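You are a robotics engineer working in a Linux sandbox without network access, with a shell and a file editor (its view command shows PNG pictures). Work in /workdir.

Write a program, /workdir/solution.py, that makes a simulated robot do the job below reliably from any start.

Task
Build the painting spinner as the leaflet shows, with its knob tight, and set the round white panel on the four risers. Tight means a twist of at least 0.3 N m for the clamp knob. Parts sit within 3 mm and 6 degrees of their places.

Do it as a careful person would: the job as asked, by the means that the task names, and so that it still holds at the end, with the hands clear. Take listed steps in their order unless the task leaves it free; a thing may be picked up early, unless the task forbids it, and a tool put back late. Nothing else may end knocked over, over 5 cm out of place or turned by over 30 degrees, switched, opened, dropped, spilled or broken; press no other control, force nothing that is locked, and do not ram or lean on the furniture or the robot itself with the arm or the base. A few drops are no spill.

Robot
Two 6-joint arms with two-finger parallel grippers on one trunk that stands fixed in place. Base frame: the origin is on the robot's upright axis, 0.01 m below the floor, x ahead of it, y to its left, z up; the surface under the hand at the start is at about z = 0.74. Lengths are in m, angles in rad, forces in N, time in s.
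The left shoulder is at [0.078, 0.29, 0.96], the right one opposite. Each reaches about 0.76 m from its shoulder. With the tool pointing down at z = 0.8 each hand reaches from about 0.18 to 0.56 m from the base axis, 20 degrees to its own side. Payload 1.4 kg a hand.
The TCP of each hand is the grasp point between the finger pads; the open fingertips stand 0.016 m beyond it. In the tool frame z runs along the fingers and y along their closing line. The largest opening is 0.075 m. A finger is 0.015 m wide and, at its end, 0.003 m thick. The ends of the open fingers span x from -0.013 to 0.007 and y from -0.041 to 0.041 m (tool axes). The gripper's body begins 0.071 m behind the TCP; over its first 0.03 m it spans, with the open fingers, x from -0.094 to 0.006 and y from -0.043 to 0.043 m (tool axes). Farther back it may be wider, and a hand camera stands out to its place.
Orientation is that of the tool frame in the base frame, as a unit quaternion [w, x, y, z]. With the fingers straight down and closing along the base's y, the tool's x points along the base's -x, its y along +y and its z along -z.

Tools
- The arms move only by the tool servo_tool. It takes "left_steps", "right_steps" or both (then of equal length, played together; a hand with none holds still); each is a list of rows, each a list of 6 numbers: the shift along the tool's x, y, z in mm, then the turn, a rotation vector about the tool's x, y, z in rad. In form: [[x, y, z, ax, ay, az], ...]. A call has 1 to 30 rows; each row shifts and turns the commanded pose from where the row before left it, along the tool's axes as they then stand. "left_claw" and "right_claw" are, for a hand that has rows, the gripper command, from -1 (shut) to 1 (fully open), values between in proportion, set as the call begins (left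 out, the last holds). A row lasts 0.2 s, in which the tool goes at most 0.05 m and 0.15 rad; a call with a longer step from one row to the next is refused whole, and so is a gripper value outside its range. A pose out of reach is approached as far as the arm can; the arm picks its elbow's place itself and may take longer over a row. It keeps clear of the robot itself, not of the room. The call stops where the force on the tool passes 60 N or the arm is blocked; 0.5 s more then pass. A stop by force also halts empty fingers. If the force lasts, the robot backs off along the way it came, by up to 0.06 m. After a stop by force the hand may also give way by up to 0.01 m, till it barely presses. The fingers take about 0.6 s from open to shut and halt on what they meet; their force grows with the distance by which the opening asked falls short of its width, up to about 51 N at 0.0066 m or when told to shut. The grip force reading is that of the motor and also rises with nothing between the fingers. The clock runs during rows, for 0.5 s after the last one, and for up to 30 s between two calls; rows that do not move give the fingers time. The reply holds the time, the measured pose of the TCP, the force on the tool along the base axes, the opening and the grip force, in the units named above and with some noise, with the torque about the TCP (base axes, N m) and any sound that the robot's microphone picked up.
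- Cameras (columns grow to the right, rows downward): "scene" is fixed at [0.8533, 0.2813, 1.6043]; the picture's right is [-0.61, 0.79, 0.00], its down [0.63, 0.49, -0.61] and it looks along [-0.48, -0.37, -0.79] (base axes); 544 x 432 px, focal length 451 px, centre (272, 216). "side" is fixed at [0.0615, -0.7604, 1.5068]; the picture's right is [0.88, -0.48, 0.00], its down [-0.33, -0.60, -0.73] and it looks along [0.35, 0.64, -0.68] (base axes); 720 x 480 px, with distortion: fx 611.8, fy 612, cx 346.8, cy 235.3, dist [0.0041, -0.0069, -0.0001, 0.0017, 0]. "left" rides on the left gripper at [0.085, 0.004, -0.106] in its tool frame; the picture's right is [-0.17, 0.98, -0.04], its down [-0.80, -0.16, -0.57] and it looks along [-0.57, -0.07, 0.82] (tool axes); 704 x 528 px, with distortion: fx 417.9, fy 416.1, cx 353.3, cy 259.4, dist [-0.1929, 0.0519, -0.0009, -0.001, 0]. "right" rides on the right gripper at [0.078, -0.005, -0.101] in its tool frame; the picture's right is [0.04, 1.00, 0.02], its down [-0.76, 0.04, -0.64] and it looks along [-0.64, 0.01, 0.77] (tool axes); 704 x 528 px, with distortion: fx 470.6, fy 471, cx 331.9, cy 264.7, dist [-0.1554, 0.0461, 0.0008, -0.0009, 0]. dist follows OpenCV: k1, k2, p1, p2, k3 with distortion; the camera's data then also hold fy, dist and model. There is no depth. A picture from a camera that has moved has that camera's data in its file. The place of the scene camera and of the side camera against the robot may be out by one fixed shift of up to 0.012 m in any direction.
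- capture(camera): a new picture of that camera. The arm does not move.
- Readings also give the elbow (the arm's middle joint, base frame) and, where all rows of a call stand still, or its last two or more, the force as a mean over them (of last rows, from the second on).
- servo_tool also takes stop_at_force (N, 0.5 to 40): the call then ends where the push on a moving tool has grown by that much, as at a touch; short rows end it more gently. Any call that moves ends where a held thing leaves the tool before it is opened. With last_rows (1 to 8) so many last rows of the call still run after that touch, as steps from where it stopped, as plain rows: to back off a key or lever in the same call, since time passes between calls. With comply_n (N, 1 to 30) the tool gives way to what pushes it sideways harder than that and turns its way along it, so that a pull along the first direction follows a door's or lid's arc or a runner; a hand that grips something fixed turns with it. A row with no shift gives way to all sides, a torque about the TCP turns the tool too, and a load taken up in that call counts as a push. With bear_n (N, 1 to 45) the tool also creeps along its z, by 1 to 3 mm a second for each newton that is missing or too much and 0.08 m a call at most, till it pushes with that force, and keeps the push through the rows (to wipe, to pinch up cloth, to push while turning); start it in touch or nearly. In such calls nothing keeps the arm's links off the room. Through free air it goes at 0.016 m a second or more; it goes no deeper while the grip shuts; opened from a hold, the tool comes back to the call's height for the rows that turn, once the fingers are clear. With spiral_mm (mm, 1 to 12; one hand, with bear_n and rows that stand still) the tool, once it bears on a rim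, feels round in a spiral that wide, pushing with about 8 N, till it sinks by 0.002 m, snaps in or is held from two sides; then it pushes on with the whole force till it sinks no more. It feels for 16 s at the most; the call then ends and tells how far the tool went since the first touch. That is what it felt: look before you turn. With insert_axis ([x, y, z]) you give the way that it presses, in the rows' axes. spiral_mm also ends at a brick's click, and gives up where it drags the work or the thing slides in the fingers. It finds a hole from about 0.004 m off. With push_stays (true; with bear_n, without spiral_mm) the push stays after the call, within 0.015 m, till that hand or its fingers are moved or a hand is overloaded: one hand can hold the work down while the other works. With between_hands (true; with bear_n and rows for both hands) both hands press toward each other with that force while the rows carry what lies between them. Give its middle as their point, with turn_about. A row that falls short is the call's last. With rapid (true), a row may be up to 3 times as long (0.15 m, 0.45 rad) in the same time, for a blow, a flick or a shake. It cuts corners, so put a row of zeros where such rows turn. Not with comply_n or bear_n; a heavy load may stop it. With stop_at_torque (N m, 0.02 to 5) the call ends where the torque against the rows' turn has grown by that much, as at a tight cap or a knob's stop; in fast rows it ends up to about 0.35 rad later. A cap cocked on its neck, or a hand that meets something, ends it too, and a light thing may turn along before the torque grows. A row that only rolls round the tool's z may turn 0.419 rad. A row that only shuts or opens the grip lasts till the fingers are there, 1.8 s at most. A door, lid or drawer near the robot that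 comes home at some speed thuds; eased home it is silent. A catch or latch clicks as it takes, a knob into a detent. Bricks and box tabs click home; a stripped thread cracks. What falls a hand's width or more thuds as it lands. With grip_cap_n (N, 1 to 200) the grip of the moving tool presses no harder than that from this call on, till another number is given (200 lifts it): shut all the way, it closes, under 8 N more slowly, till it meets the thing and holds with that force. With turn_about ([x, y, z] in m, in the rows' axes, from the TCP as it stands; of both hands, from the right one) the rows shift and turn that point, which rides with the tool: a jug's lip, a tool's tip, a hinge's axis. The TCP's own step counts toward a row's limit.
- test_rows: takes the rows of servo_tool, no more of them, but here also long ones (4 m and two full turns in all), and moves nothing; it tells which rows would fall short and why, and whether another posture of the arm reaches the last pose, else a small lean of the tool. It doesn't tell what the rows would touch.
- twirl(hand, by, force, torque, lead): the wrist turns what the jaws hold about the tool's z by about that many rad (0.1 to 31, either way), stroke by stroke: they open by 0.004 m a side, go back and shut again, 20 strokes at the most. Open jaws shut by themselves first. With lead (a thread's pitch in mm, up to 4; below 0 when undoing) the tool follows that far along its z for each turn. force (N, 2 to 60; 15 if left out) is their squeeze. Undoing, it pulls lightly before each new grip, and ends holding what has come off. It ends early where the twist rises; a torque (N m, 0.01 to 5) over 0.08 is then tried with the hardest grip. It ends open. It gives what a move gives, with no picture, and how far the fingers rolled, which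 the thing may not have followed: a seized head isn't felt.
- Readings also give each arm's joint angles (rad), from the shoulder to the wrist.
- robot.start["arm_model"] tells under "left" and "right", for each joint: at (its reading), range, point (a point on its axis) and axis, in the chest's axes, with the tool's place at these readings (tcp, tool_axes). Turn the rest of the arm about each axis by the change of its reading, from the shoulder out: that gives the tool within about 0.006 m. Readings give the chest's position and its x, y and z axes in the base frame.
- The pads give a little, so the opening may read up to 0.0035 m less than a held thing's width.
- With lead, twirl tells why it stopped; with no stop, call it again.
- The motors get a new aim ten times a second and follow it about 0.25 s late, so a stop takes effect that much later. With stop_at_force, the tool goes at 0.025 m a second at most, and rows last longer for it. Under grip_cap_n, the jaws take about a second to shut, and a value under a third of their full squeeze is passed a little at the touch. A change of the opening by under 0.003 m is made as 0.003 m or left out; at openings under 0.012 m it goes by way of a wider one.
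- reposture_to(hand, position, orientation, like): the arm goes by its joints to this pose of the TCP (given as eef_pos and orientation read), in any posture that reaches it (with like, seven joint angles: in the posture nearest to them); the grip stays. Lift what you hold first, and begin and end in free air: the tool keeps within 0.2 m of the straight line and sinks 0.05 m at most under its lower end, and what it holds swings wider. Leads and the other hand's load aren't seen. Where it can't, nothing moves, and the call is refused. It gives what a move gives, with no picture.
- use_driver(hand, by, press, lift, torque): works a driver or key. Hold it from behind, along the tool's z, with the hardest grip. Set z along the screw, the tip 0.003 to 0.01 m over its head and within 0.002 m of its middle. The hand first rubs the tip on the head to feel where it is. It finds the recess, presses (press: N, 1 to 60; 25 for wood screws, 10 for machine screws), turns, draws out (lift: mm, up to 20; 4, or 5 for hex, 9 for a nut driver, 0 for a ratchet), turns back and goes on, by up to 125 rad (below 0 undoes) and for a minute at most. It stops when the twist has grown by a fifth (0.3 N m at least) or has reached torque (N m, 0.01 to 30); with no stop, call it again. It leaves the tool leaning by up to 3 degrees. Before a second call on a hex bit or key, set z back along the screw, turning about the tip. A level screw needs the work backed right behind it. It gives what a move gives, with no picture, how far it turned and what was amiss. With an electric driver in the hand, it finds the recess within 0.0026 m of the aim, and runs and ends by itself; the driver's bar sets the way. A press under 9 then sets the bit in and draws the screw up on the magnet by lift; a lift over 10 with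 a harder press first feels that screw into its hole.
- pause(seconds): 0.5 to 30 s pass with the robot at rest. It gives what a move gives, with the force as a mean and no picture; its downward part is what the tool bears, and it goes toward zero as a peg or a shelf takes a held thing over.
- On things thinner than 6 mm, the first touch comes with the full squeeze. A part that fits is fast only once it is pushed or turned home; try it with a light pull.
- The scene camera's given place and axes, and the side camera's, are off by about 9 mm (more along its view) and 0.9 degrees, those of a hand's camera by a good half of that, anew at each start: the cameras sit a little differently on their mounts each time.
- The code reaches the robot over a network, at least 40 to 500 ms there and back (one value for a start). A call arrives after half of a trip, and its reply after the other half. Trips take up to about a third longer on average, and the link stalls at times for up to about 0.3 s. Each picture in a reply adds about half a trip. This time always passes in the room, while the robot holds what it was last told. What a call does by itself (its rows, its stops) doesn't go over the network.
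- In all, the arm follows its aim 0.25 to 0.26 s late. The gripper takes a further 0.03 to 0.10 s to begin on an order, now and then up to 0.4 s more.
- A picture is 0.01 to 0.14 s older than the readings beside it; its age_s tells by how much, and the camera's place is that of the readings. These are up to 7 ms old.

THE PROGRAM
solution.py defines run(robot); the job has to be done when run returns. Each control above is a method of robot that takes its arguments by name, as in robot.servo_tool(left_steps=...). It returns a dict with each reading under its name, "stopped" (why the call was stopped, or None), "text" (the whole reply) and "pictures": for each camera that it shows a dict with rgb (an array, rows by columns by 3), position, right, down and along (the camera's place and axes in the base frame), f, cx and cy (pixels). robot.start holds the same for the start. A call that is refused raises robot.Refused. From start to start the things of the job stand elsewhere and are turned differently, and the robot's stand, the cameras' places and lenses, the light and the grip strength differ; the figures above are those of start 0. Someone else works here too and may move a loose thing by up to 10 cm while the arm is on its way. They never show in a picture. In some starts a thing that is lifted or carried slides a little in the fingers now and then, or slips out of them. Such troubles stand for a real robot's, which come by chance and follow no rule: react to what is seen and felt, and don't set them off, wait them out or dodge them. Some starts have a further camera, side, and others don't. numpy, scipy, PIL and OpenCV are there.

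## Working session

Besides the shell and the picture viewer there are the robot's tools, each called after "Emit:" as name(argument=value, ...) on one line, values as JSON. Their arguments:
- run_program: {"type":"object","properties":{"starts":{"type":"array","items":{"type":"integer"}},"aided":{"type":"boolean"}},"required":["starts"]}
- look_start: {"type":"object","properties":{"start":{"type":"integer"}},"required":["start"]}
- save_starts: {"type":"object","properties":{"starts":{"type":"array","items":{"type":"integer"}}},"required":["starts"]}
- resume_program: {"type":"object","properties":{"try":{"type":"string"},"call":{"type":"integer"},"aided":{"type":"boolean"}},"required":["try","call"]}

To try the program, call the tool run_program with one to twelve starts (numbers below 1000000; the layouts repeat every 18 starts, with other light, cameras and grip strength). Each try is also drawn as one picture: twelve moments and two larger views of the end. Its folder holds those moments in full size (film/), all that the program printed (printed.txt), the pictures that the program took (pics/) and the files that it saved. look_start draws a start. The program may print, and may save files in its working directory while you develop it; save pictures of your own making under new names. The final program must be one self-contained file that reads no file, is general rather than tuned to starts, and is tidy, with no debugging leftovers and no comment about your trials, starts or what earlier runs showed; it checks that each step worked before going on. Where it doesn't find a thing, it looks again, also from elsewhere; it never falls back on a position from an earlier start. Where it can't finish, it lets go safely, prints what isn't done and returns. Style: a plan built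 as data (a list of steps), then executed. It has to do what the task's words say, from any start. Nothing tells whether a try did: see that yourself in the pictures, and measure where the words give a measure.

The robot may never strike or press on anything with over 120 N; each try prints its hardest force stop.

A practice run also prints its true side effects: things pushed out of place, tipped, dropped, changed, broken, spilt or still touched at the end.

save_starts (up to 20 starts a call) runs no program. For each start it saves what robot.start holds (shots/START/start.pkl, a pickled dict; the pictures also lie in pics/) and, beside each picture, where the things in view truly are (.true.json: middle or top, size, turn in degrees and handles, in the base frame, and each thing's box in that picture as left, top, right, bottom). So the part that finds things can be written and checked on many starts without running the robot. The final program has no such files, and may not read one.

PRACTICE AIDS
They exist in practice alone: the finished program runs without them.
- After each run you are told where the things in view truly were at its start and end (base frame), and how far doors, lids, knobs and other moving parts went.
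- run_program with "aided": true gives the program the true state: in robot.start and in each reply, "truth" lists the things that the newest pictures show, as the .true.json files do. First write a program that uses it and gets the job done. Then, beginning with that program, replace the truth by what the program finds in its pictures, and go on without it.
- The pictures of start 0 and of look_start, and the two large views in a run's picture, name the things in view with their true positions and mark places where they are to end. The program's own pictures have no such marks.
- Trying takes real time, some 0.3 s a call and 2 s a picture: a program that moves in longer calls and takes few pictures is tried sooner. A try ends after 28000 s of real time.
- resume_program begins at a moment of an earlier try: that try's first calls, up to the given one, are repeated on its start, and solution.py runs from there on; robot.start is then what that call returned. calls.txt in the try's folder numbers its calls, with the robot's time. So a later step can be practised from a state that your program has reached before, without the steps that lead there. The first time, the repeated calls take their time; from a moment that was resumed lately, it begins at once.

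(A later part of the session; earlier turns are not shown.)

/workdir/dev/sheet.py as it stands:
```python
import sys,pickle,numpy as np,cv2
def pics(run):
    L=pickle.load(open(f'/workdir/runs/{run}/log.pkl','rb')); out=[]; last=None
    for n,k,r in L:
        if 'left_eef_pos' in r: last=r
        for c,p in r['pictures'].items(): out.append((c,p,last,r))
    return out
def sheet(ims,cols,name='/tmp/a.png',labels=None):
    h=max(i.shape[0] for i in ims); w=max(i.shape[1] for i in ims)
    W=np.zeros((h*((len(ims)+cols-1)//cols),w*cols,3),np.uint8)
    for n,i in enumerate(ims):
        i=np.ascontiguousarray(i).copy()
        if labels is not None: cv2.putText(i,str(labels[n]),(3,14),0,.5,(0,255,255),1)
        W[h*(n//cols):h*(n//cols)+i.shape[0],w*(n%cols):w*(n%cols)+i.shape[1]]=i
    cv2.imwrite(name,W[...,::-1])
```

```bash
cd /workdir && cat src/40_vision.py
```

```text
# ---------------------------------------------------------------- vision

def sample(image, pixels):
    """The image's values between its pixels."""
    flat = pixels.reshape(-1, 2).astype(np.float32)
    rows = np.resize(flat, (len(flat) // 1024 + 1, 1024, 2))
    values = cv2.remap(image, rows, None, cv2.INTER_LINEAR)
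    return values.reshape(-1, *image.shape[2:])[:len(flat)].reshape(pixels.shape[:-1] + image.shape[2:])


def blur(image, sigma):
    return cv2.GaussianBlur(image, (0, 0), sigma)


def ramp(values, zero, one):
    return np.clip((values - zero) / (one - zero), 0, 1)


class View:
    """A picture, and the pose of the camera that took it."""

    def __init__(self, picture):
        self.focal = np.array([picture["f"], picture.get("fy", picture["f"])])
        self.centre = np.array([picture["cx"], picture["cy"]])
        self.dist = np.array(picture.get("dist", np.zeros(5)), float)
        at = pose(np.array(picture["position"]) * 1000)
        at[:3, :3] = np.array([picture["right"], picture["down"], picture["along"]]).T
        self.at = twist(untwist(at))
        self.image = blur(np.asarray(picture["rgb"], np.float32), .7)
        self.clear = np.zeros(self.image.shape[:2], np.float32)
        self.clear[4:-4, 4:-4] = 1
        self.hues = self.image / (self.image.sum(2, keepdims=True) + 12)
        across, down = (cv2.Sobel(self.image, -1, *order) / 8 for order in ((1, 0), (0, 1)))
        a, b, c = dot(across, across), dot(across, down), dot(down, down)
        self.grain = float(np.sqrt(8 * np.percentile(a + c, 30) + 4))
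        crest = cv2.dilate(a + c, np.ones((3, 3))) + self.grain ** 2
        self.slants = np.dstack([a - c, 2 * b]) / crest[..., None]

    def pixels(self, points):
        """Where points in the camera's frame show."""
        flat = np.clip(points[..., :2] / np.maximum(points[..., 2:], 1), -1.6, 1.6)
        square = dot(flat, flat)[..., None]
        k1, k2, p1, p2 = self.dist[:4]
        bent = (flat * (1 + square * (k1 + k2 * square)) + (square + 2 * flat ** 2) * [p2, p1]
                + 2 * flat[..., :1] * flat[..., 1:] * [p1, p2])
        return bent * self.focal + self.centre

    def project(self, points):
        return self.pixels(carry(inverse(self.at), points))

    def shows(self, pixels):
        return sample(self.clear, pixels) > .99

    def mask(self, shape, at):
        """Leave out the part of the picture that this shape covers."""
        covered = np.zeros(self.clear.shape, np.uint8)
        shares = np.linspace(0, 1, 7)[:, None, None, None]
        for corners in shape.solids:
            points = (corners + shares * (corners[:, None] - corners)).reshape(-1, 3)
            points = carry(inverse(self.at) @ at, points)
            points = points[points[:, 2] > 25]
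            if len(points) > 2:
                cv2.fillConvexPoly(covered, cv2.convexHull(self.pixels(points).round().astype(np.int32)), 1)
        self.clear[cv2.dilate(covered, np.ones((7, 7))) > 0] = 0

    def outline(self, shape, at, others=()):
        """The shape's edge points in sight, their pixels and the edges' normals there."""
        eye = place(self.at)[None]
        points, runs = shape.outline(carry(inverse(at), eye)[0])
        world = carry(at, points)
        pixels = self.project(world)
        seen = self.shows(pixels)
        for other, where in others:
            sight = unit(world - eye)
            near = seen & (norm(np.cross(sight, place(where) - eye), axis=1) < other.size + 2)
            if near.any():
                back = inverse(where)
                seen[near] = ~other.hides(carry(back, world[near] - 3 * sight[near]), carry(back, eye)[0], .5)
        runs = unit(self.project(carry(at, points[seen] + .1 * runs[seen])) - pixels[seen])
        return points[seen], pixels[seen], runs[:, ::-1] * [1, -1]

    def edges(self, pixels, normals, reach):
        """The nearest edge along each normal, and how distinct it is (0 to 1)."""
        offsets = span(reach + 1, .5)
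        line = pixels[:, None] + offsets[:, None] * normals[:, None]
        aside = normals[:, None, ::-1] * [1, -1]
        colours = sum(sample(self.image, line + step * aside) for step in (-1, 0, 1)) / 3
        change, offsets = norm(colours[:, 2:] - colours[:, :-2], axis=2), offsets[2:-2]
        before, here, after = change[:, :-2], change[:, 1:-1], change[:, 2:]
        distinct = here ** 2 / (here ** 2 + self.grain ** 2)
        merit = (here > before) * (here >= after) * here / (here + 2 * self.grain) * np.exp(-(offsets / reach) ** 2)
        best = np.arange(len(pixels)), merit.argmax(1)
        offset = offsets[best[1]] + .25 * (before - after)[best] / np.minimum((before - 2 * here + after)[best], -1e-6)
        found = merit[best] > 0
        return pixels + np.where(found, offset, 0)[:, None] * normals, found * distinct[best]

    def agreement(self, pixels, normals, slants=None):
        """How well the picture's edges run as these do, from -1 to 1."""
        doubled = np.c_[normals[:, 0] ** 2 - normals[:, 1] ** 2, 2 * normals[:, 0] * normals[:, 1]]
        return np.einsum("...ij,ij->...i", sample(self.slants if slants is None else slants, pixels), doubled)


def leeway(shifts, turns, frame=np.eye(4)):
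    """How far a pose may be off along and about (degrees) a frame's axes."""
    return np.kron(np.eye(2), frame[:3, :3]) * np.r_[np.ones(3) * shifts, np.ones(3) * turns * DEG]


def nudged(at, six):
    """A pose shifted, and turned about its own origin, in the world's axes."""
    return pose(place(at) + six[..., :3], six[..., 3:]) @ pose(-place(at)) @ at


def gap(goal, at):
    """The nudge that takes a pose to a goal."""
    return np.concatenate([place(goal) - place(at), untwist(goal @ inverse(at))[..., 3:]], -1)


@dataclass
class Fit:
    at: np.ndarray
    score: float  # mean agreement of the edges in sight
    count: int  # number of edge points in sight
    certainty: np.ndarray  # information on a nudge of the pose


def fit(views, shape, at, freedom, reaches=(3, 2, 1.5, 1.5), others=(), expected=None):
    """Pull a shape's edges onto the pictures' edges, within some freedom of the expected pose."""
    expected = at if expected is None else expected
    prior = np.linalg.inv(freedom @ freedom.T + 1e-10 * np.eye(6))
    small = np.array([.01] * 3 + [1e-4] * 3)
    for reach in reaches:
        matches = []
        for view in views:
            points, pixels, normals = view.outline(shape, at, others)
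            matches.append((view, points, normals, *view.edges(pixels, normals, reach)))
        for _ in range(3):
            trials = nudged(at, np.vstack([np.zeros(6), np.diag(small)]))
            certainty, pull = np.zeros((6, 6)), prior @ gap(expected, at)
            for view, points, normals, found, distinct in matches:
                misses = dot(view.project(carry(trials, points)) - found, normals)
                slopes = (misses[1:] - misses[0]) / small[:, None]
                weighted = slopes * distinct / (1 + (misses[0] * 2.5 / reach) ** 2) ** 2
                certainty += weighted @ slopes.T
                pull -= weighted @ misses[0]
            at = nudged(at, np.linalg.solve(certainty + prior, pull))
    marks = np.concatenate([view.agreement(*view.outline(shape, at, others)[1:]) for view in views])
    return Fit(at, float(marks.sum() / (len(marks) + 5)), len(marks), certainty)


def scan(views, shape, poses, shifts, others=()):
    """Each pose under the shift that suits the pictures best, the best first."""
    softened = [blur(view.slants, 1.3) for view in views]
    results = []
    for at in poses:
        total, count = np.zeros(len(shifts)), 20
        for view, slants in zip(views, softened):
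            _, pixels, normals = view.outline(shape, at, others)
            moves = view.project(place(at) + shifts) - view.project(place(at)[None])
            total += view.agreement(pixels[::2] + moves[:, None], normals[::2], slants).sum(1)
            count += len(pixels) / 2
        results.append((total.max() / count, pose(shifts[total.argmax()]) @ at))
    return [at for _, at in sorted(results, key=lambda result: -result[0])]


def blueness(view):
    return view.hues[..., 2] - view.hues[..., 0]


def spot_foot(views, height):
    """The likeliest place of the blue foot, and how much it stands out."""
    spots = grid(np.arange(250, 750, 8), np.arange(-450, 350, 8), [height])
    ring = level(np.arange(12) * np.pi / 6)
    merit = np.zeros(len(spots))
    for view in views:
        inner, outer = (view.project(spots[:, None] + radius * ring) for radius in (40, 105))
        blue = blueness(view)
        step = sample(blue, inner) - np.percentile(sample(blue, outer), 75, axis=1)[:, None]
        merit += (np.clip(step / .15, -1, 1) * view.shows(inner)).mean(1).clip(0)
    return spots[merit.argmax()], merit.max()


def spot_board(view, at, scale, freedom):
    """The board's rough pose by its colours: bluer than the table, and less blue than its foot."""
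    share = np.linspace(0, 1, 30)[:, None]
    top = grid(*zip(BOARD_LOW[:2], BOARD_HIGH[:2]), [0])[[0, 1, 3, 2]]
    sides = list(zip(top, np.roll(top, -1, 0)))
    ring = level(np.arange(50) * np.pi / 25)
    rim = scale * np.vstack([a + share * (b - a) for a, b in sides] + [FOOT_RADIUS * ring + 6 * Z])
    out = np.vstack([np.cross(Z, unit(b - a)) + 0 * share for a, b in sides] + [ring])
    blue, random = blur(blueness(view), 1.5), np.random.default_rng(0)
    mean, spread = np.zeros(6), np.eye(6)
    for apart in np.geomspace(30, 3, 12):
        draws = random.multivariate_normal(mean, spread, 500)
        poses = nudged(at, draws @ freedom.T)
        inner, outer = (view.project(carry(poses, rim + sign * apart * out)) for sign in (-1, 1))
        step = np.tanh((sample(blue, inner) - sample(blue, outer)) / .08)
        merit = (step * (view.shows(inner) & view.shows(outer))).sum(1) - .3 * dot(draws, draws)
        best = draws[np.argsort(-merit)[:50]]
        mean, spread = best.mean(0), .75 * np.cov(best.T) + .25 * spread
    return nudged(at, freedom @ mean)


def fit_fingers(view, opening, tool):
    """The camera's pose on its gripper, from the outline of the fingers."""
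    lens = inverse(tool) @ view.at
    shape = hand_shape(opening, place(lens))
    shape.faces = []
    shifts = grid(span(12, 1), span(12, 1), span(20, 1)) @ view.at[:3, :3].T
    points, _, normals = view.outline(shape, tool)
    dark = cv2.erode(view.image.max(2), np.ones((5, 5))) < 100
    pixels = view.project(carry(tool, points[::2]) + shifts[:, None])
    merit = view.agreement(pixels, normals[::2], blur(view.slants * dark[..., None], 2)).sum(1)
    found = fit([view], shape, pose(shifts[merit.argmax()]) @ tool, leeway(5, .5), (5, 4, 3, 2, 2, 1.5))
    return inverse(found.at) @ view.at
```

```bash
cd /workdir && cat src/50_arm.py src/60_bench.py
```

```text
# ---------------------------------------------------------------- arms

def eased(count):
    """Shares of a way that starts and ends softly."""
    return (1 - np.cos(np.pi * np.arange(1, count + 1) / count))[:, None] / 2


def pointing(yaw, pitch):
    """The tool's turn with its fingers down, pitched forward and then yawed."""
    yaw, pitch = np.asarray(yaw)[..., None], np.asarray(pitch)[..., None]
    return pose(turn=yaw * Z) @ pose(turn=(np.pi - pitch) * Y)


def rows_between(poses):
    return untwist(inverse(poses[:-1]) @ poses[1:])


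class Arm(Kinematics):
    """One arm with its gripper and camera. Its goals are true poses of the tool."""

    def __init__(self, robot, side):
        super().__init__(robot.start, side)
        self.robot, self.side = robot, side
        self.note(robot.start)
        self.aim = self.read
        self.trim = np.zeros(6)  # what the last picture showed beyond the known errors
        self.load = self.grip = None  # the part in the fingers, and the tool's pose in its frame
        self.lens = fit_fingers(self.picture(), self.opening, self.read)
        self.hands = {}

    @property
    def at(self):
        return nudged(self.truly(self.read), self.trim)

    def reading(self, goal):
        return self.reading_for(nudged(goal, -self.trim))

    def hand(self, opening=None):
        opening = round(self.opening if opening is None else opening)
        if opening not in self.hands:
            self.hands[opening] = hand_shape(opening, place(self.lens))
        return self.hands[opening]

    def bones(self, q):
        """Points along the links, from the elbow to the gripper's body."""
        tool, points, _ = self.chain(q)
        forearm = np.linspace(points[..., 2, :], points[..., 3, :], 6, axis=-2)
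        return np.concatenate([forearm, points[..., 4:5, :], carry(tool, self.knuckle)], -2)

    def picture(self):
        return View(self.robot.capture(camera=self.side)["pictures"][self.side])

    def note(self, reply):
        turn = Rotation.from_quat(np.roll(reply[f"{self.side}_orientation"], -1)).as_rotvec()
        self.read = pose(np.array(reply[f"{self.side}_eef_pos"]) * 1000, turn)
        self.opening = reply[f"{self.side}_width"] * 1000
        self.force, self.moment = (np.array(reply[f"{self.side}_{name}"]) for name in ("ft_force", "moment"))
        self.reply = reply  # dev

    def send(self, aims, **options):
        """Lead the motors through these readings."""
        rows = rows_between(np.concatenate([self.aim[None], aims])).tolist()
        for first in range(0, len(rows), 30):
            reply = self.robot.servo_tool(**{f"{self.side}_steps": rows[first:first + 30]}, **options)
            self.note(reply)
            if reply["stopped"] or any("out of reach" in name for name in reply):
                self.aim = self.read
                trace("HALT", reply["text"])  # dev
                raise Trouble(f"the {self.side} arm stopped short: {reply['stopped'] or 'out of reach'}")
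        self.aim = aims[-1]

    def sweep(self, way, pace):
        """Follow a way, given as a function of its share, with at most this many mm a row."""
        rows = rows_between(way(np.vstack([[0], eased(20)])))
        longest = max(norm(rows[:, :3], axis=1).max() / pace, norm(rows[:, 3:], axis=1).max() / .135)
        self.send(way(eased(max(2, int(20 * longest) + 1))))

    def allow_for_lag(self):
        """In free air, take what the arm falls short of its aim as something to make up for."""
        self.aim = nudged(self.aim, .7 * gap(self.read, self.aim))

    def swing(self, goal):
        """Go to these joint angles."""
        start = self.joints(self.aim)
        self.sweep(lambda share: self.forward(start + share * (goal - start)), 42)

    def push(self, goal, pace=6):
        """Go straight toward a pose, where something may be in the way."""
        start, step = self.aim, gap(self.reading(goal), self.aim)
        self.sweep(lambda share: nudged(start, share * step), pace)

    def glide(self, goal, pace=15):
        """Go straight to a pose through free air."""
        self.push(goal, pace)
        self.allow_for_lag()

    def settle(self, goal, tolerance=.7):
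        for _ in range(5):
            miss = gap(goal, self.at)
            if norm(miss[:3] * [1, 1, .6]) < tolerance and norm(miss[3:]) < tolerance * DEG:
                break
            self.glide(goal)

    def open(self, opening):
        """Set the fingers to an opening; 0 grips."""
        claw = float(np.clip(2 * opening / FULL_OPENING - 1, -1, 1))
        self.send(np.array([self.aim] * 3), **{f"{self.side}_claw": claw})


# ---------------------------------------------------------------- the bench

# First looks: a point on the board, the camera's distance, and the tool's yaw and pitch.
SURVEY = {
    "right": ((-20, 0, 380, 0, 0), (-20, -120, 330, 50, -10), (0, -280, 350, 0, 0), (-20, -60, 300, -50, 10),
              (0, 0, 300, 0, 20), (0, 40, 280, 40, -10), (0, 160, 320, -20, 0), (0, 0, 280, -20, -20)),
    "left": ((-20, 100, 400, 0, 0), (0, 60, 320, -40, 10), (0, 120, 320, 50, 10), (0, 0, 330, 0, 20),
             (-110, 220, 300, 0, -10), (90, 250, 300, 0, -10), (90, 420, 300, -40, -10), (-110, 420, 300, -60, -10)),
}


class Bench:
    """Where everything is, and how to move and look about among it."""

    TRUNK = trunk_shape()
    HAND_WOBBLE = leeway(.5, .15)  # what the arms' error model leaves unexplained
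    BOARD_DOUBT = np.array([60, 60, 20, 1e-5, 1e-5, .2, .05])  # of its pose and the kit's scale

    def __init__(self, robot):
        self.robot = robot
        self.arms = [Arm(robot, side) for side in ("right", "left")]
        self.parts, self.sightings = [], []
        self.doubt, self.clutter = self.BOARD_DOUBT, 110
        self.put_board(pose((480, -120, 750)), .96)

    def put_board(self, at, scale):
        self.board, self.scale = at, scale
        self.board_shape, self.room_shape = board_shape(scale), room_shape(scale, self.clutter)

    def on_board(self, point):
        return carry(self.board, self.scale * np.array([point], float))[0]

    def other(self, arm):
        return self.arms[arm is self.arms[0]]

    def things(self, without=()):
        """Shape and pose of the board and of the parts that lie about."""
        held = [arm.load for arm in self.arms]
        return [(self.board_shape, self.board)] + [
            (part.shape, part.at) for part in self.parts
            if part.at is not None and part not in held and part not in without]

    # ---- moving

    def room_for(self, shape, poses, without=()):
        things = self.things(without) + [(self.room_shape, self.board)]
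        return np.min([shape.apart(poses, *thing) for thing in things], axis=0)

    def room_at(self, arm, tools, opening=None, without=()):
        """The gap round the hand and the wrist at these tool poses."""
        hand, read = arm.hand(opening), arm.reading(tools)
        wrist = carry(tools @ inverse(read), arm.bones(arm.joints(read))[:, -3:])
        gaps = [shape.distance(carry(inverse(at), wrist)).min(1) - 42
                for shape, at in self.things() + [(self.room_shape, self.board)]]
        return np.min(gaps + [self.room_for(hand, tools, without), hand.apart(read, self.TRUNK, np.eye(4))], axis=0)

    def room_between(self, arm, q, shapes, other_at=None):
        """The gap to the other arm, for these joint angles and what the arm carries there."""
        other = self.other(arm)
        other_at = other.at if other_at is None else other_at
        own, theirs = arm.bones(q), other.bones(other.joints(other.reading(other_at)))
        gaps = [norm(own[:, :, None] - theirs, axis=3).min((1, 2)) - 105,
                other.hand().distance(carry(inverse(other_at), own)).min(1) - 55]
        for shape, poses in shapes:
            gaps.append(shape.apart(poses, other.hand(), other_at, 50.) - 10)
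            gaps.append(shape.distance(carry(inverse(poses), theirs)).min(1) - 55)
        return np.min(gaps, axis=0)

    def room_along(self, arm, start, goal):
        """The gap round the arm and its load on the way between two postures."""
        q = np.linspace(start, goal, 3 + int(np.abs((goal - start) * [30, 30, 25, 15, 15, 9]).max()))
        tools = nudged(arm.truly(arm.forward(q)), arm.trim)
        shapes = [(arm.hand(), tools)]
        if arm.load:
            shapes.append((arm.load.shape, tools @ inverse(arm.grip)))
        gaps = [self.room_at(arm, tools), self.room_between(arm, q, shapes)]
        return np.min(gaps + [self.room_for(*shape) for shape in shapes[1:]], axis=0)

    def retreats(self, arm, read):
        """A posture, and postures higher up and nearer the shoulder that lead away from it."""
        inward = -level(heading(place(read) - arm.root))
        shifts = np.array([up * Z + back * inward for up, back in ((50, 0), (60, 50), (120, 30), (150, 110))])
        q, raised = arm.joints(read), arm.joints(pose(shifts) @ read)
        tucked = np.r_[q[0], self.parked(arm)[1:5], q[5]]
        return [q, *raised[arm.slack(raised) > .03], tucked]

    def parked(self, arm):
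        yaw = np.sign(arm.root[1]) * 10 * DEG
        return arm.joints(pose(arm.root + 250 * level(yaw) + 70 * Z) @ pointing(yaw, 10 * DEG))

    def route(self, arm, read, margin):
        """The shortest clear chain of postures to a reading, or None."""
        starts, ends = self.retreats(arm, arm.aim), self.retreats(arm, read)
        chains = [np.array([starts[0], a, b, ends[0]]) for a, b in product(starts, ends)]
        known = {}

        def clear(a, b):
            key = (*a, *b)
            if key not in known:
                gaps = self.room_along(arm, a, b)
                rise = 4 * np.arange(len(gaps)) - 2
                needed = np.full(len(gaps), float(margin))
                if np.array_equal(a, starts[0]):
                    needed = np.minimum(needed, gaps[0] + rise)
                if np.array_equal(b, ends[0]):
                    needed = np.minimum(needed, gaps[-1] + rise[::-1])
                known[key] = (gaps >= needed).all()
            return known[key]

        for chain in sorted(chains, key=lambda c: np.sqrt(norm(np.diff(c, axis=0), axis=1)).sum()):
            chain = chain[np.r_[True, np.diff(chain, axis=0).any(1)]]
            if all(clear(a, b) for a, b in zip(chain, chain[1:])):
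                return chain[1:]
        return None

    def travel(self, arm, goal):
        """Bring the tool to a pose, round whatever is in the way."""
        for margin in (22, 12, 5):
            chain = self.route(arm, arm.reading(goal), margin)
            if chain is not None:
                for q in chain:
                    arm.swing(q)
                return arm.allow_for_lag()
        raise Trouble(f"the {arm.side} arm has no clear way")

    def park(self, arm):
        goal = arm.truly(arm.forward(self.parked(arm)))
        if norm(place(goal) - place(arm.at)) > 20:
            self.travel(arm, goal)

    # ---- looking

    def viewpoints(self, arm, point, distance, yaw, pitch):
        """Tool poses in reach from which the camera sees a point, those most as wished first."""
        choices = grid(span(80, 20) * DEG, np.arange(-30, 41, 10) * DEG, distance * np.array([1, 1.2, 1.5, 2]))
        sight = unit(FINGER[2] + 8 * X - place(arm.lens))
        tools = (pose(point) @ pointing(heading(point - arm.root) + choices[:, 0], choices[:, 1])
                 @ pose(-place(arm.lens) - choices[:, 2:] * sight))
        order = np.argsort(norm((choices - [yaw * DEG, pitch * DEG, distance]) * [1, 2, 1.5 / distance], axis=1))
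        return tools[order][arm.slack(arm.joints(arm.reading(tools[order]))) > .08]

    def look_at(self, arm, point, distance=215, yaw=0, pitch=0):
        """Take a picture of a point; yaw and pitch are in degrees."""
        for tool in self.viewpoints(arm, point, distance, yaw, pitch):
            q = arm.joints(arm.reading(tool))
            if self.room_along(arm, q, q).min() >= 22:
                self.travel(arm, tool)
                return self.look(arm)
        raise Trouble(f"the {arm.side} arm can't get a view")

    def look(self, arm):
        """Take a picture, and learn from the board in it where the hand truly is."""
        view = arm.picture()
        arm.trim = np.zeros(6)
        view.at = arm.at @ arm.lens
        view.mask(arm.hand(), arm.at)
        view.mask(self.other(arm).hand(), self.other(arm).at)
        view.arm, view.read = arm, arm.read
        self.register(view)
        return view

    def register(self, view):
        """Fit the board to a picture, and let that correct the arm's errors."""
        arm, others = view.arm, self.things()[1:]
        tool = view.at @ inverse(arm.lens)
        if arm.load:
            others.append((arm.load.shape, tool @ inverse(arm.grip)))
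        lever = np.eye(6)
        lever[:3, 3:] = np.cross(np.eye(3), place(self.board) - place(tool)).T
        guesses, freedom, reaches = [self.board], lever @ leeway(2, .6), (4, 3, 2, 1.5)
        if sum(sighting[0] is arm for sighting in self.sightings) < 5:
            freedom = lever @ leeway(12, 4) if self.sightings else leeway(22, [3, 3, 7])
            reaches = (6, *reaches)
            guesses.append(spot_board(view, self.board, self.scale, freedom))
        found = max((fit([view], self.board_shape, guess, freedom, reaches, others) for guess in guesses),
                    key=lambda result: result.score)
        trim = np.zeros(6)
        if found.score > .4 and found.count > 30:
            certainty, wobble = found.certainty / 4, lever @ self.HAND_WOBBLE
            weight = np.linalg.solve(np.eye(6) + certainty @ wobble @ wobble.T, certainty)
            seen = untwist(inverse(view.at) @ found.at) / np.r_[[self.scale] * 3, 1, 1, 1]
            self.sightings.append((arm, view.read, seen, np.linalg.cholesky(weight + 1e-6 * np.eye(6))))
            self.calibrate()
            shown = arm.truly(view.read) @ arm.lens @ pose(seen[:3] * self.scale, seen[3:])
            trim = self.HAND_WOBBLE @ wobble.T @ weight @ gap(self.board, shown)
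        arm.trim = trim
        view.at = nudged(arm.truly(view.read), trim) @ arm.lens
        trace_view(self, view, found, gap(view.at @ inverse(arm.lens), tool))  # dev

    def calibrate(self):
        """Find the arms' errors, the board's pose and the kit's scale that explain all sightings."""
        count = len(Arm.ERROR_SIZE)
        sizes = np.r_[Arm.ERROR_SIZE, Arm.ERROR_SIZE, self.doubt]
        values = np.r_[self.arms[0].errors, self.arms[1].errors, np.zeros(7)] / sizes
        for rounds in range(3):
            trials = (values + np.vstack([0 * values, 1e-3 * np.eye(len(values))]))[:, None] * sizes
            boards, scales, misses = nudged(self.board, trials[..., -7:-1]), self.scale + trials[..., -1:], []
            for index, arm in enumerate(self.arms):
                own = [sighting[1:] for sighting in self.sightings if sighting[0] is arm]
                if own:
                    read, seen, root = map(np.array, zip(*own))
                    shown = (arm.truly(read, trials[..., index * count:(index + 1) * count])
                             @ arm.lens @ pose(seen[:, :3] * scales, seen[:, 3:]))
                    misses.append(np.einsum("tni,nij->tnj", gap(boards, shown), root))
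            misses = np.concatenate(misses, 1)
            if rounds:
                misses /= np.sqrt(1 + dot(misses[0], misses[0]) / 25)[:, None]
            misses = misses.reshape(len(trials), -1)
            slopes = (misses[1:] - misses[0]) / 1e-3
            values = values - np.linalg.solve(slopes @ slopes.T + np.eye(len(values)), slopes @ misses[0] + values)
        self.arms[0].errors, self.arms[1].errors, change = np.split(values * sizes, [count, 2 * count])
        self.put_board(nudged(self.board, change[:6]), self.scale + change[6])

    def find_board(self):
        """Place the board roughly by its blue foot, in the first pictures or in further ones."""
        views = [View(picture) for picture in self.robot.start["pictures"].values()]
        for arm in self.arms:
            self.park(arm)
        for inward in (15, 35, 55, 0):
            spot, merit = spot_foot(views, place(self.board)[2])
            if merit > 1.4:
                return self.put_board(pose(spot), self.scale)
            for arm in self.arms:
                q = self.parked(arm)
                arm.swing(q - np.sign(arm.root[1]) * inward * DEG * np.eye(6)[0])
                views.append(arm.picture())
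                arm.swing(q)
        raise Trouble("the spinner's foot is not to be seen")

    def survey(self):
        """Look over the table from many sides, which also calibrates the arms."""
        self.find_board()
        views = []
        for arm in self.arms:
            for x, y, *how in SURVEY[arm.side]:
                views.append(self.look_at(arm, self.on_board((x, y, 0)), *how))
            self.park(arm)
        for view in views:
            self.sightings = [sighting for sighting in self.sightings if sighting[1] is not view.read]
            view.at = view.arm.truly(view.read) @ view.arm.lens
            self.register(view)
        for arm in self.arms:
            arm.trim = np.zeros(6)
            if sum(sighting[0] is arm for sighting in self.sightings) < 5:
                raise Trouble(f"the {arm.side} camera doesn't make out the board")
        self.doubt, self.clutter = self.doubt * 1e-4, 0
        self.put_board(self.board, self.scale)
        return views
```

```bash
cd /workdir && cat src/70_hands.py dev/harness.py dev/env.py dev/x4.py
```

```text
# ---------------------------------------------------------------- handling

APPROACH = 45  # length of the straight way to and from a grip
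SPREAD = 20  # by how much the fingers open beyond a part's width


def raised(at, by):
    return pose(np.multiply.outer(by, Z)) @ at


def backed(tool, by):
    return tool @ pose(np.multiply.outer(by, -Z))


@dataclass
class Carry:
    """Which arm takes a part, by which grip, and to which pose."""
    arm: Arm
    grip: np.ndarray
    goal: np.ndarray


class Hands(Bench):
    """Takes parts and puts them down."""

    def strain(self, arm, tools, rise):
        """How awkward these tool poses are, with the ways back and up from them; inf if out of reach."""
        read = arm.reading(tools)
        slack = np.min([arm.slack(arm.joints(at)) for at in (read, raised(read, rise), backed(read, APPROACH))], axis=0)
        lean = np.arccos(np.clip(-tools[..., 2, 2], -1, 1))
        return np.where((slack > .05) & (lean < 95 * DEG), 3 * ramp(slack, .35, .05) ** 2 + (lean / (50 * DEG)) ** 2, np.inf)

    def squeeze(self, arm, part, tool):
        """How tight it is round the open hand at this grip; inf if it doesn't fit."""
        poses = np.concatenate([raised(tool, [3, 8]), backed(raised(tool, 3), [20, APPROACH])])
        gaps = self.room_at(arm, poses, min(part.width + SPREAD, FULL_OPENING), [part])
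        return 2 * ramp(gaps[1:].min(), 8, 2) if gaps.min() > 2 else np.inf

    def plan(self, part, goals, rise, start=None):
        """The easiest way to take a part to one of some poses from above, or None."""
        start = part.at if start is None else start
        grips, drawbacks = part.grips()
        best, least = None, np.inf
        for arm in self.arms:
            taking = drawbacks + self.strain(arm, start @ grips, 25) + 4 * np.abs((start @ grips)[:, 2, 1])
            usable = np.flatnonzero(np.isfinite(taking))
            if not len(usable):
                continue
            costs = taking[usable] + self.strain(arm, goals[:, None] @ grips[usable], rise)
            checked = set()
            for _ in range(400):
                row, column = np.unravel_index(costs.argmin(), costs.shape)
                grip = grips[usable[column]]
                if costs[row, column] >= least:
                    break
                if column not in checked:
                    checked.add(column)
                    costs[:, column] += self.squeeze(arm, part, start @ grip)
                    continue
                cost = costs[row, column] + self.squeeze(arm, part, goals[row] @ grip)
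                costs[row, column] = np.inf
                if cost < least:
                    best, least = Carry(arm, grip, goals[row]), cost - .2
        trace("plan", part.kind.name, best and (best.arm.side, round(least, 2), untwist(best.grip).round(2)))  # dev
        return best

    def look_at_load(self, arm):
        """See how the part sits in the fingers."""
        view, part = self.look(arm), arm.load
        expected = arm.at @ inverse(arm.grip)
        found = fit([view], part.shape, expected, leeway([2, .4, 2], [.7, 3, .7], arm.at), (8, 6, 4, 3, 2, 1.5))
        trace_fit("held", [view], part, found, arm.at[:3, :3].T @ gap(found.at, expected).reshape(2, 3).T * [1, 1 / DEG])  # dev
        arm.grip = inverse(found.at) @ arm.at
        return view

    def take(self, part, arm, grip):
        self.park(self.other(arm))
        arm.open(FULL_OPENING)
        self.travel(arm, backed(part.at @ grip, APPROACH))
        view = self.look(arm)
        found = fit([view], part.shape, part.at, leeway([3, 3, .3], [1, 1, 3]), (6, 4, 3, 2, 1.5), self.things([part]))
        trace_fit("before", [view], part, found, gap(found.at, part.at))  # dev
        part.at = found.at
        arm.open(part.width + SPREAD)
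        arm.glide(backed(part.at @ grip, 25))
        arm.glide(raised(part.at @ grip, 3))
        arm.settle(part.at @ grip, 1)
        arm.open(0)
        trace("gripped", arm.opening, part.width, gap(part.at @ grip, arm.at), arm.reply[arm.side + "_grasp_force"])  # dev
        slip = untwist(inverse(part.at @ grip) @ arm.at) * [1, 0, 1, 0, 1, 0]
        arm.load, arm.grip = part, grip @ twist(slip)
        arm.glide(raised(arm.at, 25), 8)
        self.look_at_load(arm)

    def let_go(self, arm, rise=35):
        part = arm.load
        part.at, arm.load = arm.at @ inverse(arm.grip), None
        arm.open(part.width + SPREAD)
        arm.glide(raised(arm.at, rise))

# ================================================================ development harness
import pickle as _pk, time as _tm, os as _os, traceback as _tb
np.set_printoptions(precision=2,suppress=True,linewidth=220)
class _D: calls=0; t=0; n=0; truth={}; f=None; last=None; bench=None; w0=_tm.time()
def trace(*a):
    if _D.f is None: _D.f=open('trace.txt','a')
    print('%d t%.0f'%(_D.calls,_D.t),*[('%.2f'%x if isinstance(x,float) else str(x).replace('\n','')) for x in a],file=_D.f,flush=True)
def _show(v,items,z=1):
    im=cv2.resize(v.image.clip(0,255).astype(np.uint8),None,fx=z,fy=z,interpolation=cv2.INTER_CUBIC)
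    for it in items:
        for u in v.outline(*it)[1]: cv2.circle(im,tuple(np.round(((u+.5)*z-.5)*16).astype(int).tolist()),11,(0,255,0),-1,cv2.LINE_AA,4)
    return im
def trace_view(b,v,f,g):
    _D.bench=b
    trace('view',v.arm.side[0],'sc %.2f n%d'%(f.score,f.count),'chg %.1f %.2f'%(norm(g[:3]),norm(g[3:])/DEG),'trim %.1f %.2f'%(norm(v.arm.trim[:3]),norm(v.arm.trim[3:])/DEG),'s%.4f'%b.scale)
    if not hasattr(v,'call'): v.call=_D.calls; v.pic=_D.pic
    _os.makedirs('views',exist_ok=True)
    _pk.dump(dict(pic={k:x for k,x in v.pic.items() if k!='rgb'},png=cv2.imencode('.png',v.pic['rgb'])[1],at=v.at,clear=cv2.imencode('.png',v.clear.astype(np.uint8))[1],board=b.board,scale=b.scale,side=v.arm.side,lens=v.arm.lens,read=v.read,grip=v.arm.grip,parts=[(p.kind.name,p.at,p is v.arm.load) for p in b.parts]),open('views/%04d.pkl'%v.call,'wb'))
def trace_fit(tag,views,part,f,*more):
    _D.n+=1; _os.makedirs('fits',exist_ok=True)
    trace('fit#%d'%_D.n,tag,part.kind.name,'sc %.2f n%d'%(f.score,f.count),place(f.at).round(1),'tilt %.1f'%(tilt(f.at)/DEG),*[np.array(m).T.ravel() for m in more])
    v=views[-1]; p=place(f.at); z=float(np.clip(260/(2*min(part.shape.size*1.5+8,130)*v.focal[0]/norm(place(v.at)-p)),.37,4)); u=v.project(p[None])[0]
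    im=cv2.getRectSubPix(_show(v,[(part.shape,f.at)],z),(260,260),tuple((np.clip(u,130/z,np.maximum(130/z,np.array(v.image.shape[1::-1])-130/z))*z).tolist()))[::-1,::-1].copy()
    cv2.putText(im,'%d c%d %s %.2f'%(_D.n,_D.calls,tag,f.score),(3,14),0,.5,(0,255,255),1); cv2.imwrite('fits/%03d.jpg'%_D.n,im[...,::-1])
def true_of(word):
    return ' '.join('%s(%.0f %.0f %.0f y%.0f t%d)'%(word[:2],*np.array(t['centre'])*1e3,t['yaw'],t['tilt']) for t in _D.last.get('truth',[]) if word in t['name'])
class _Pk(_pk.Pickler):
    def persistent_id(s,o):
        if isinstance(o,_Robot): return 'robot'
        if isinstance(o,View): return 'none'
        if isinstance(o,Kind) or (isinstance(o,type) and globals().get(o.__name__) is o and o is not Rotation): return [k for k,v in globals().items() if v is o][0]
def checkpoint(b,tag=''):
    _os.makedirs('states',exist_ok=True)
    for a in b.arms: a.hands={}
    with open('states/%d.pkl'%_D.calls,'wb') as f: _Pk(f,2).dump(b)
    trace('CHECKPOINT',tag,'wall %.0f cpu %.0f'%(_tm.time()-_D.w0,_tm.process_time()))
def restore(robot,blob):
    import io,base64,zlib
    u=_pk.Unpickler(io.BytesIO(zlib.decompress(base64.b64decode(blob)))); u.persistent_load=lambda k:robot if k=='robot' else None if k=='none' else globals()[k]
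    b=u.load()
    for a in b.arms:
        if 'left_eef_pos' in robot.start: old=a.read; a.note(robot.start); trace('restored',gap(old,a.read))
    b.put_board(b.board,b.scale)
    for p in b.parts: p.shape=Part(p.kind,b.scale).shape
    return b
class _Robot:
    def __init__(s,r): s.r=r; s.start=r.start; s.Refused=r.Refused; _D.last=r.start
    def __getattr__(s,n):
        def call(**k):
            r=getattr(s.r,n)(**k); _D.calls+=1; _D.t=r.get('time_s',_D.t)
            if 'truth' in r: _D.last=r
            if n=='capture': _D.pic=r['pictures'][k['camera']]
            odd=[(a,r[a]) for a in r if not a.startswith(('left_','right_','chest','left joints','right joints')) and a not in('text','time_s','truth','pictures') and r[a]]
            if odd: trace('ODD',odd)
            extra=[l for l in r.get('text','').split('\n') if l.split(':')[0] not in r and n!='capture' and l.strip()]
            if extra: trace('TEXT',extra)
            return r
        return call
import glob,pickle,os,sys,time
sys.path.insert(0,'/workdir/dev')
for _f in sorted(glob.glob('/workdir/src/[1-8]*.py')): exec(compile(open(_f).read(),_f,'exec'))
from truths import truth,STARTS
from sheet import sheet
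np.set_printoptions(precision=2,suppress=True,linewidth=200)
def start(s): return pickle.load(open(f'/workdir/shots/{s}/start.pkl','rb'))
def toolpose(r,h):
    w,x,y,z=r[h+'_orientation']; return pose(np.array(r[h+'_eef_pos'])*1e3,Rotation.from_quat([x,y,z,w]).as_rotvec())
def show(v,items,z=1,mask=False):
    im=v.image*(.6+.4*v.clear[...,None]) +(1-v.clear[...,None])*[0,0,50] if mask else v.image
    im=cv2.resize(im.clip(0,255).astype(np.uint8),None,fx=z,fy=z,interpolation=cv2.INTER_CUBIC)
    for it in items:
        for u in v.outline(it[0],it[1])[1]: cv2.circle(im,tuple(np.round(((u+.5)*z-.5)*16).astype(int)),11,it[2] if len(it)>2 else (0,255,0),-1,cv2.LINE_AA,4)
    return im
def zoom(v,items,p,mm=50,size=240):
    z=float(np.clip(size/(2*mm*v.focal[0]/norm(place(v.at)-p)),.5,6)); u=v.project(np.array(p)[None])[0]
    return cv2.getRectSubPix(show(v,items,z),(size,size),tuple(np.clip(u,0,[v.image.shape[1]-1,v.image.shape[0]-1])*z))[::-1,::-1]
def trace(*a): print(*a)
def trace_view(b,v,f,g): print(v.arm.side[0],'sc %.2f n%d'%(f.score,f.count),'chg %.1f %.2f'%(norm(g[:3]),norm(g[3:])/DEG),'trim %.1f %.2f'%(norm(v.arm.trim[:3]),norm(v.arm.trim[3:])/DEG),'s%.4f'%b.scale,place(b.board).round(1))
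def load_state(path):
    import io
    u=pickle.Unpickler(open(glob.glob('/workdir/runs/'+path)[0],'rb')); u.persistent_load=lambda k:None if k in('robot','none') else globals()[k]
    b=u.load(); b.put_board(b.board,b.scale)
    for p in b.parts: p.shape=Part(p.kind,b.scale).shape
    return b
def load_view(path):
    d=pickle.load(open(glob.glob(path if path[0]=='/' else '/workdir/runs/'+path)[0],'rb'))
    v=View(dict(d['pic'],rgb=cv2.imdecode(d['png'],1))); v.at=d['at']; v.clear=cv2.imdecode(d['clear'],0).astype(np.float32); v.d=d
    return v
def why(b,a,p,tool,op=None):
    poses=np.concatenate([raised(tool,[3,8]),backed(raised(tool,3),[20,APPROACH])]); h=a.hand(op or min(75,p.width+SPREAD)); read=a.reading(poses)
    wrist=carry(poses@inverse(read),a.bones(a.joints(read))[:,-3:])
    for n,s,at in [('board',b.board_shape,b.board),('room',b.room_shape,b.board)]+[(q.kind.name,q.shape,q.at) for q in b.parts if q is not p and q.at is not None]:
        g=h.apart(poses,s,at); w=s.distance(carry(inverse(at),wrist)).min(1)-42
        if min(g.min(),w.min())<8: print('  ',n,g,w)
    print('   trunk',h.apart(read,b.TRUNK,np.eye(4)))
def refit(b,v):
    R=pose(place(b.board)); sh=Shape()
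    for p in b.parts[3:6]: sh.join(p.shape,inverse(R)@p.at)
    a=v.arm; f=fit([v],sh.finished(),R,leeway(.4,[.5,.5,4]),(10,6,4,3,2,1.5),b.things(b.parts[3:6])+([(a.load.shape,a.at@inverse(a.grip))] if a.load else []))
    trace('rotor',f.score,f.count,gap(f.at,R)*[1,1,1,57,57,57])
    for p in b.parts[3:6]+[p for p in b.parts if p.fitted]: p.at=about(place(R),Z*gap(f.at,R)[5])@p.at
    return about(place(R),Z*gap(f.at,R)[5])
def swung(a,tools,by):
    back=backed(tools,by); k0,k1=(heading(carry(t,a.knuckle)[...,0,:]-a.root) for t in(tools,back)); r=place(tools)-a.root
    return about(a.root,Z*(heading(place(back)-a.root)-heading(r))[...,None])@pose(level(heading(r))*(norm((place(back)-a.root)[...,:2],axis=-1)-norm(r[...,:2],axis=-1))[...,None])@tools
def side_plan(b,p,at,placing):
    a=b.arms[0]; c=grid(np.arange(0,360,3)*DEG,np.arange(0,20,2)*DEG); R=p.shape.size
    grip=pose(turn=Y*np.pi/2)@pose((16-R)*Z,Z*np.pi/2)
    F=pose(place(at),c[:,:1]*Z); pivot=np.array([R*.707,0,-p.height/2]) if placing else np.array([16-R,0,0])
    T=F@about(pivot,c[:,1:]*Y)@grip
    sl=np.min([a.slack(a.joints(a.reading(t))) for t in(T,raised(T,30),swung(a,T,55))],axis=0); cost=c[:,1]/DEG+60*np.clip(.2-sl,0,1)
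    for i in np.argsort(cost):
        if sl[i]>.08 and b.room_at(a,np.array([T[i],swung(a,T[i],25),swung(a,T[i],55),pose(place(F[i]@grip)-place(T[i]))@T[i]]),36,[p]).min()>5:
            trace('side',c[i]/DEG,sl[i],a.joints(a.reading(T[i]))); return T[i],grip,F[i]
def run(robot):
    robot=_Robot(robot); b=restore(robot,STATE); a,l=b.arms; p=b.parts[7]
    a.push(about(place(p.at),-Z*10*DEG)@a.truly(a.aim)); trace(a.moment); a.open(45); a.glide(raised(a.at,60)); p.at=pose(b.on_board((0,0,124.5)))
    for i in(3,4,5): b.parts[i].at=nudged(b.parts[i].at,np.r_[0,0,0,0,0,-9*DEG])
    l.glide(raised(l.at,40)); b.park(l); trace(true_of('hub'),true_of('knob')); refit(b,b.look(a))
    for i,k in((3,3),(2,4),(1,2),(0,1)):
        p=b.parts[8+i]
        goal=pose(carry(b.parts[4].at,b.scale*(106*level(np.array([k*np.pi/2]))+(7-11+25.5)*Z))[0])
        c=b.plan(p,p.turns(goal),30); a=c.arm; b.take(p,a,c.grip); b.travel(a,raised(c.goal@a.grip,30)); c.goal=refit(b,b.look_at_load(a))@c.goal
        a.settle(raised(c.goal@a.grip,14))
        def st(tag,h):
            e=gap(a.at@inverse(a.grip),c.goal); trace(tag,h,e[:3],'F',a.force,true_of('riser').split(') ')[i],true_of('hub'))
        st('hover',14)
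        for h in(7,3,0,-3,-6): a.push(raised(c.goal@a.grip,h)); st('push',h)
        b.let_go(a); p.at=c.goal; p.fitted=True; trace(true_of('riser')); checkpoint(b,'riser')
    p=b.parts[12]; a=b.arms[0]; a.open(75); v=b.look_at(a,place(p.at),330); f=fit([v],p.shape,p.at,leeway([3,3,1],.1),(6,4,3,2,1.5),b.things([p])); trace_fit('panel',[v],p,f,gap(f.at,p.at)); p.at=f.at
    T,grip,F=side_plan(b,p,p.at,False); b.travel(a,swung(a,T,55)); b.look(a); a.open(40); a.glide(swung(a,T,50)); a.glide(T); trace(gap(T,a.at),true_of('round')); a.open(0); trace(a.opening,a.force,true_of('round'))
    a.load,a.grip=p,grip; a.glide(raised(a.at,45)); trace(a.opening,a.force,true_of('round'),place(a.at@inverse(grip)),tilt(a.at@inverse(grip))/DEG); b.look_at_load(a)
    T,_,F=side_plan(b,p,pose(b.on_board((0,0,145))),True); goal=T@inverse(grip); a.grip=grip
    b.travel(a,raised(T,35)); b.look(a); a.settle(raised(T,18)); checkpoint(b,'panel hover'); back=-3*F[:3,0]
    def st(h): e=gap(a.at@inverse(a.grip),goal); trace('panel',h,e*[1,1,1,57,57,57],'F',a.force,true_of('round'),true_of('hub'))
    st(18)
    for h,k in((10,1),(3,1),(-2,1),(-2,-1)):
        a.push(pose(back*k)@raised(T,h)); st(h)
    a.load=None; a.open(20); st('open'); low=pose(place(F@grip)-place(T))@T; a.push(low); st('low'); a.open(36); st('open'); a.glide(swung(a,low,55)); st('out'); trace(true_of('riser'))
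```

Emit:
resume_program(try="011_start0", call=340, aided=true)

```text
start 0: the program ran to its end; ended at 808 s after 146 calls; force stops 0; side effects: spinner riser3 on the floor; spinner panel on the floor; picture: runs/012_start0/film.png
truly, at the start (base frame, m): spacer collar middle [0.31, 0.21, 0.762], turned -139.0 degrees; ball bearing middle [0.575, 0.118, 0.761], turned -116.0 degrees; drip shield middle [0.402, 0.273, 0.745], turned -113.0 degrees; spinner hub middle [0.524, 0.235, 0.784], turned -151.0 degrees; wide washer middle [0.403, 0.102, 0.77], turned -97.0 degrees; spinner arm middle [0.454, -0.03, 0.762], turned -170.0 degrees; spinner arm middle [0.44, 0.025, 0.762], turned -170.0 degrees; panel riser middle [0.363, -0.305, 0.783], turned -17.0 degrees; panel riser middle [0.415, -0.3, 0.783], turned 21.0 degrees; panel riser middle [0.467, -0.295, 0.783], turned 154.0 degrees; panel riser middle [0.519, -0.291, 0.783], turned -67.0 degrees; round painting panel middle [0.501, -0.424, 0.813], turned -15.0 degrees; clamp knob middle [0.263, 0.065, 0.756], turned 131.0 degrees; spinner foot middle [0.464, -0.158, 0.796], turned -85.0 degrees; spinner work board middle [0.455, -0.159, 0.773], turned -85.0 degrees
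truly, at the end (base frame, m): spacer collar middle [0.457, -0.15, 0.785], turned 86.0 degrees; ball bearing middle [0.457, -0.15, 0.798], turned -173.0 degrees; drip shield middle [0.457, -0.15, 0.809], turned -98.0 degrees; spinner hub middle [0.457, -0.15, 0.843], turned 129.0 degrees; wide washer middle [0.458, -0.15, 0.864], turned -100.0 degrees; spinner arm middle [0.458, -0.151, 0.856], turned 130.0 degrees; spinner arm middle [0.458, -0.151, 0.856], turned -141.0 degrees; panel riser middle [0.399, -0.235, 0.767], turned -144.0 degrees; panel riser middle [0.545, -0.224, 0.767], turned -50.0 degrees; panel riser middle [0.374, -0.186, 0.769], turned 74.0 degrees; panel riser middle [0.535, -0.088, 0.876], turned -106.0 degrees; round painting panel middle [0.232, -0.168, 0.739], turned 55.0 degrees; clamp knob middle [0.458, -0.15, 0.873], turned 35.0 degrees; spinner work board middle [0.455, -0.159, 0.773], turned -85.0 degrees; spinner foot middle [0.457, -0.15, 0.796], turned -86.0 degrees; spinner leaflet middle [0.761, -0.13, 0.872], turned -91.0 degrees
```

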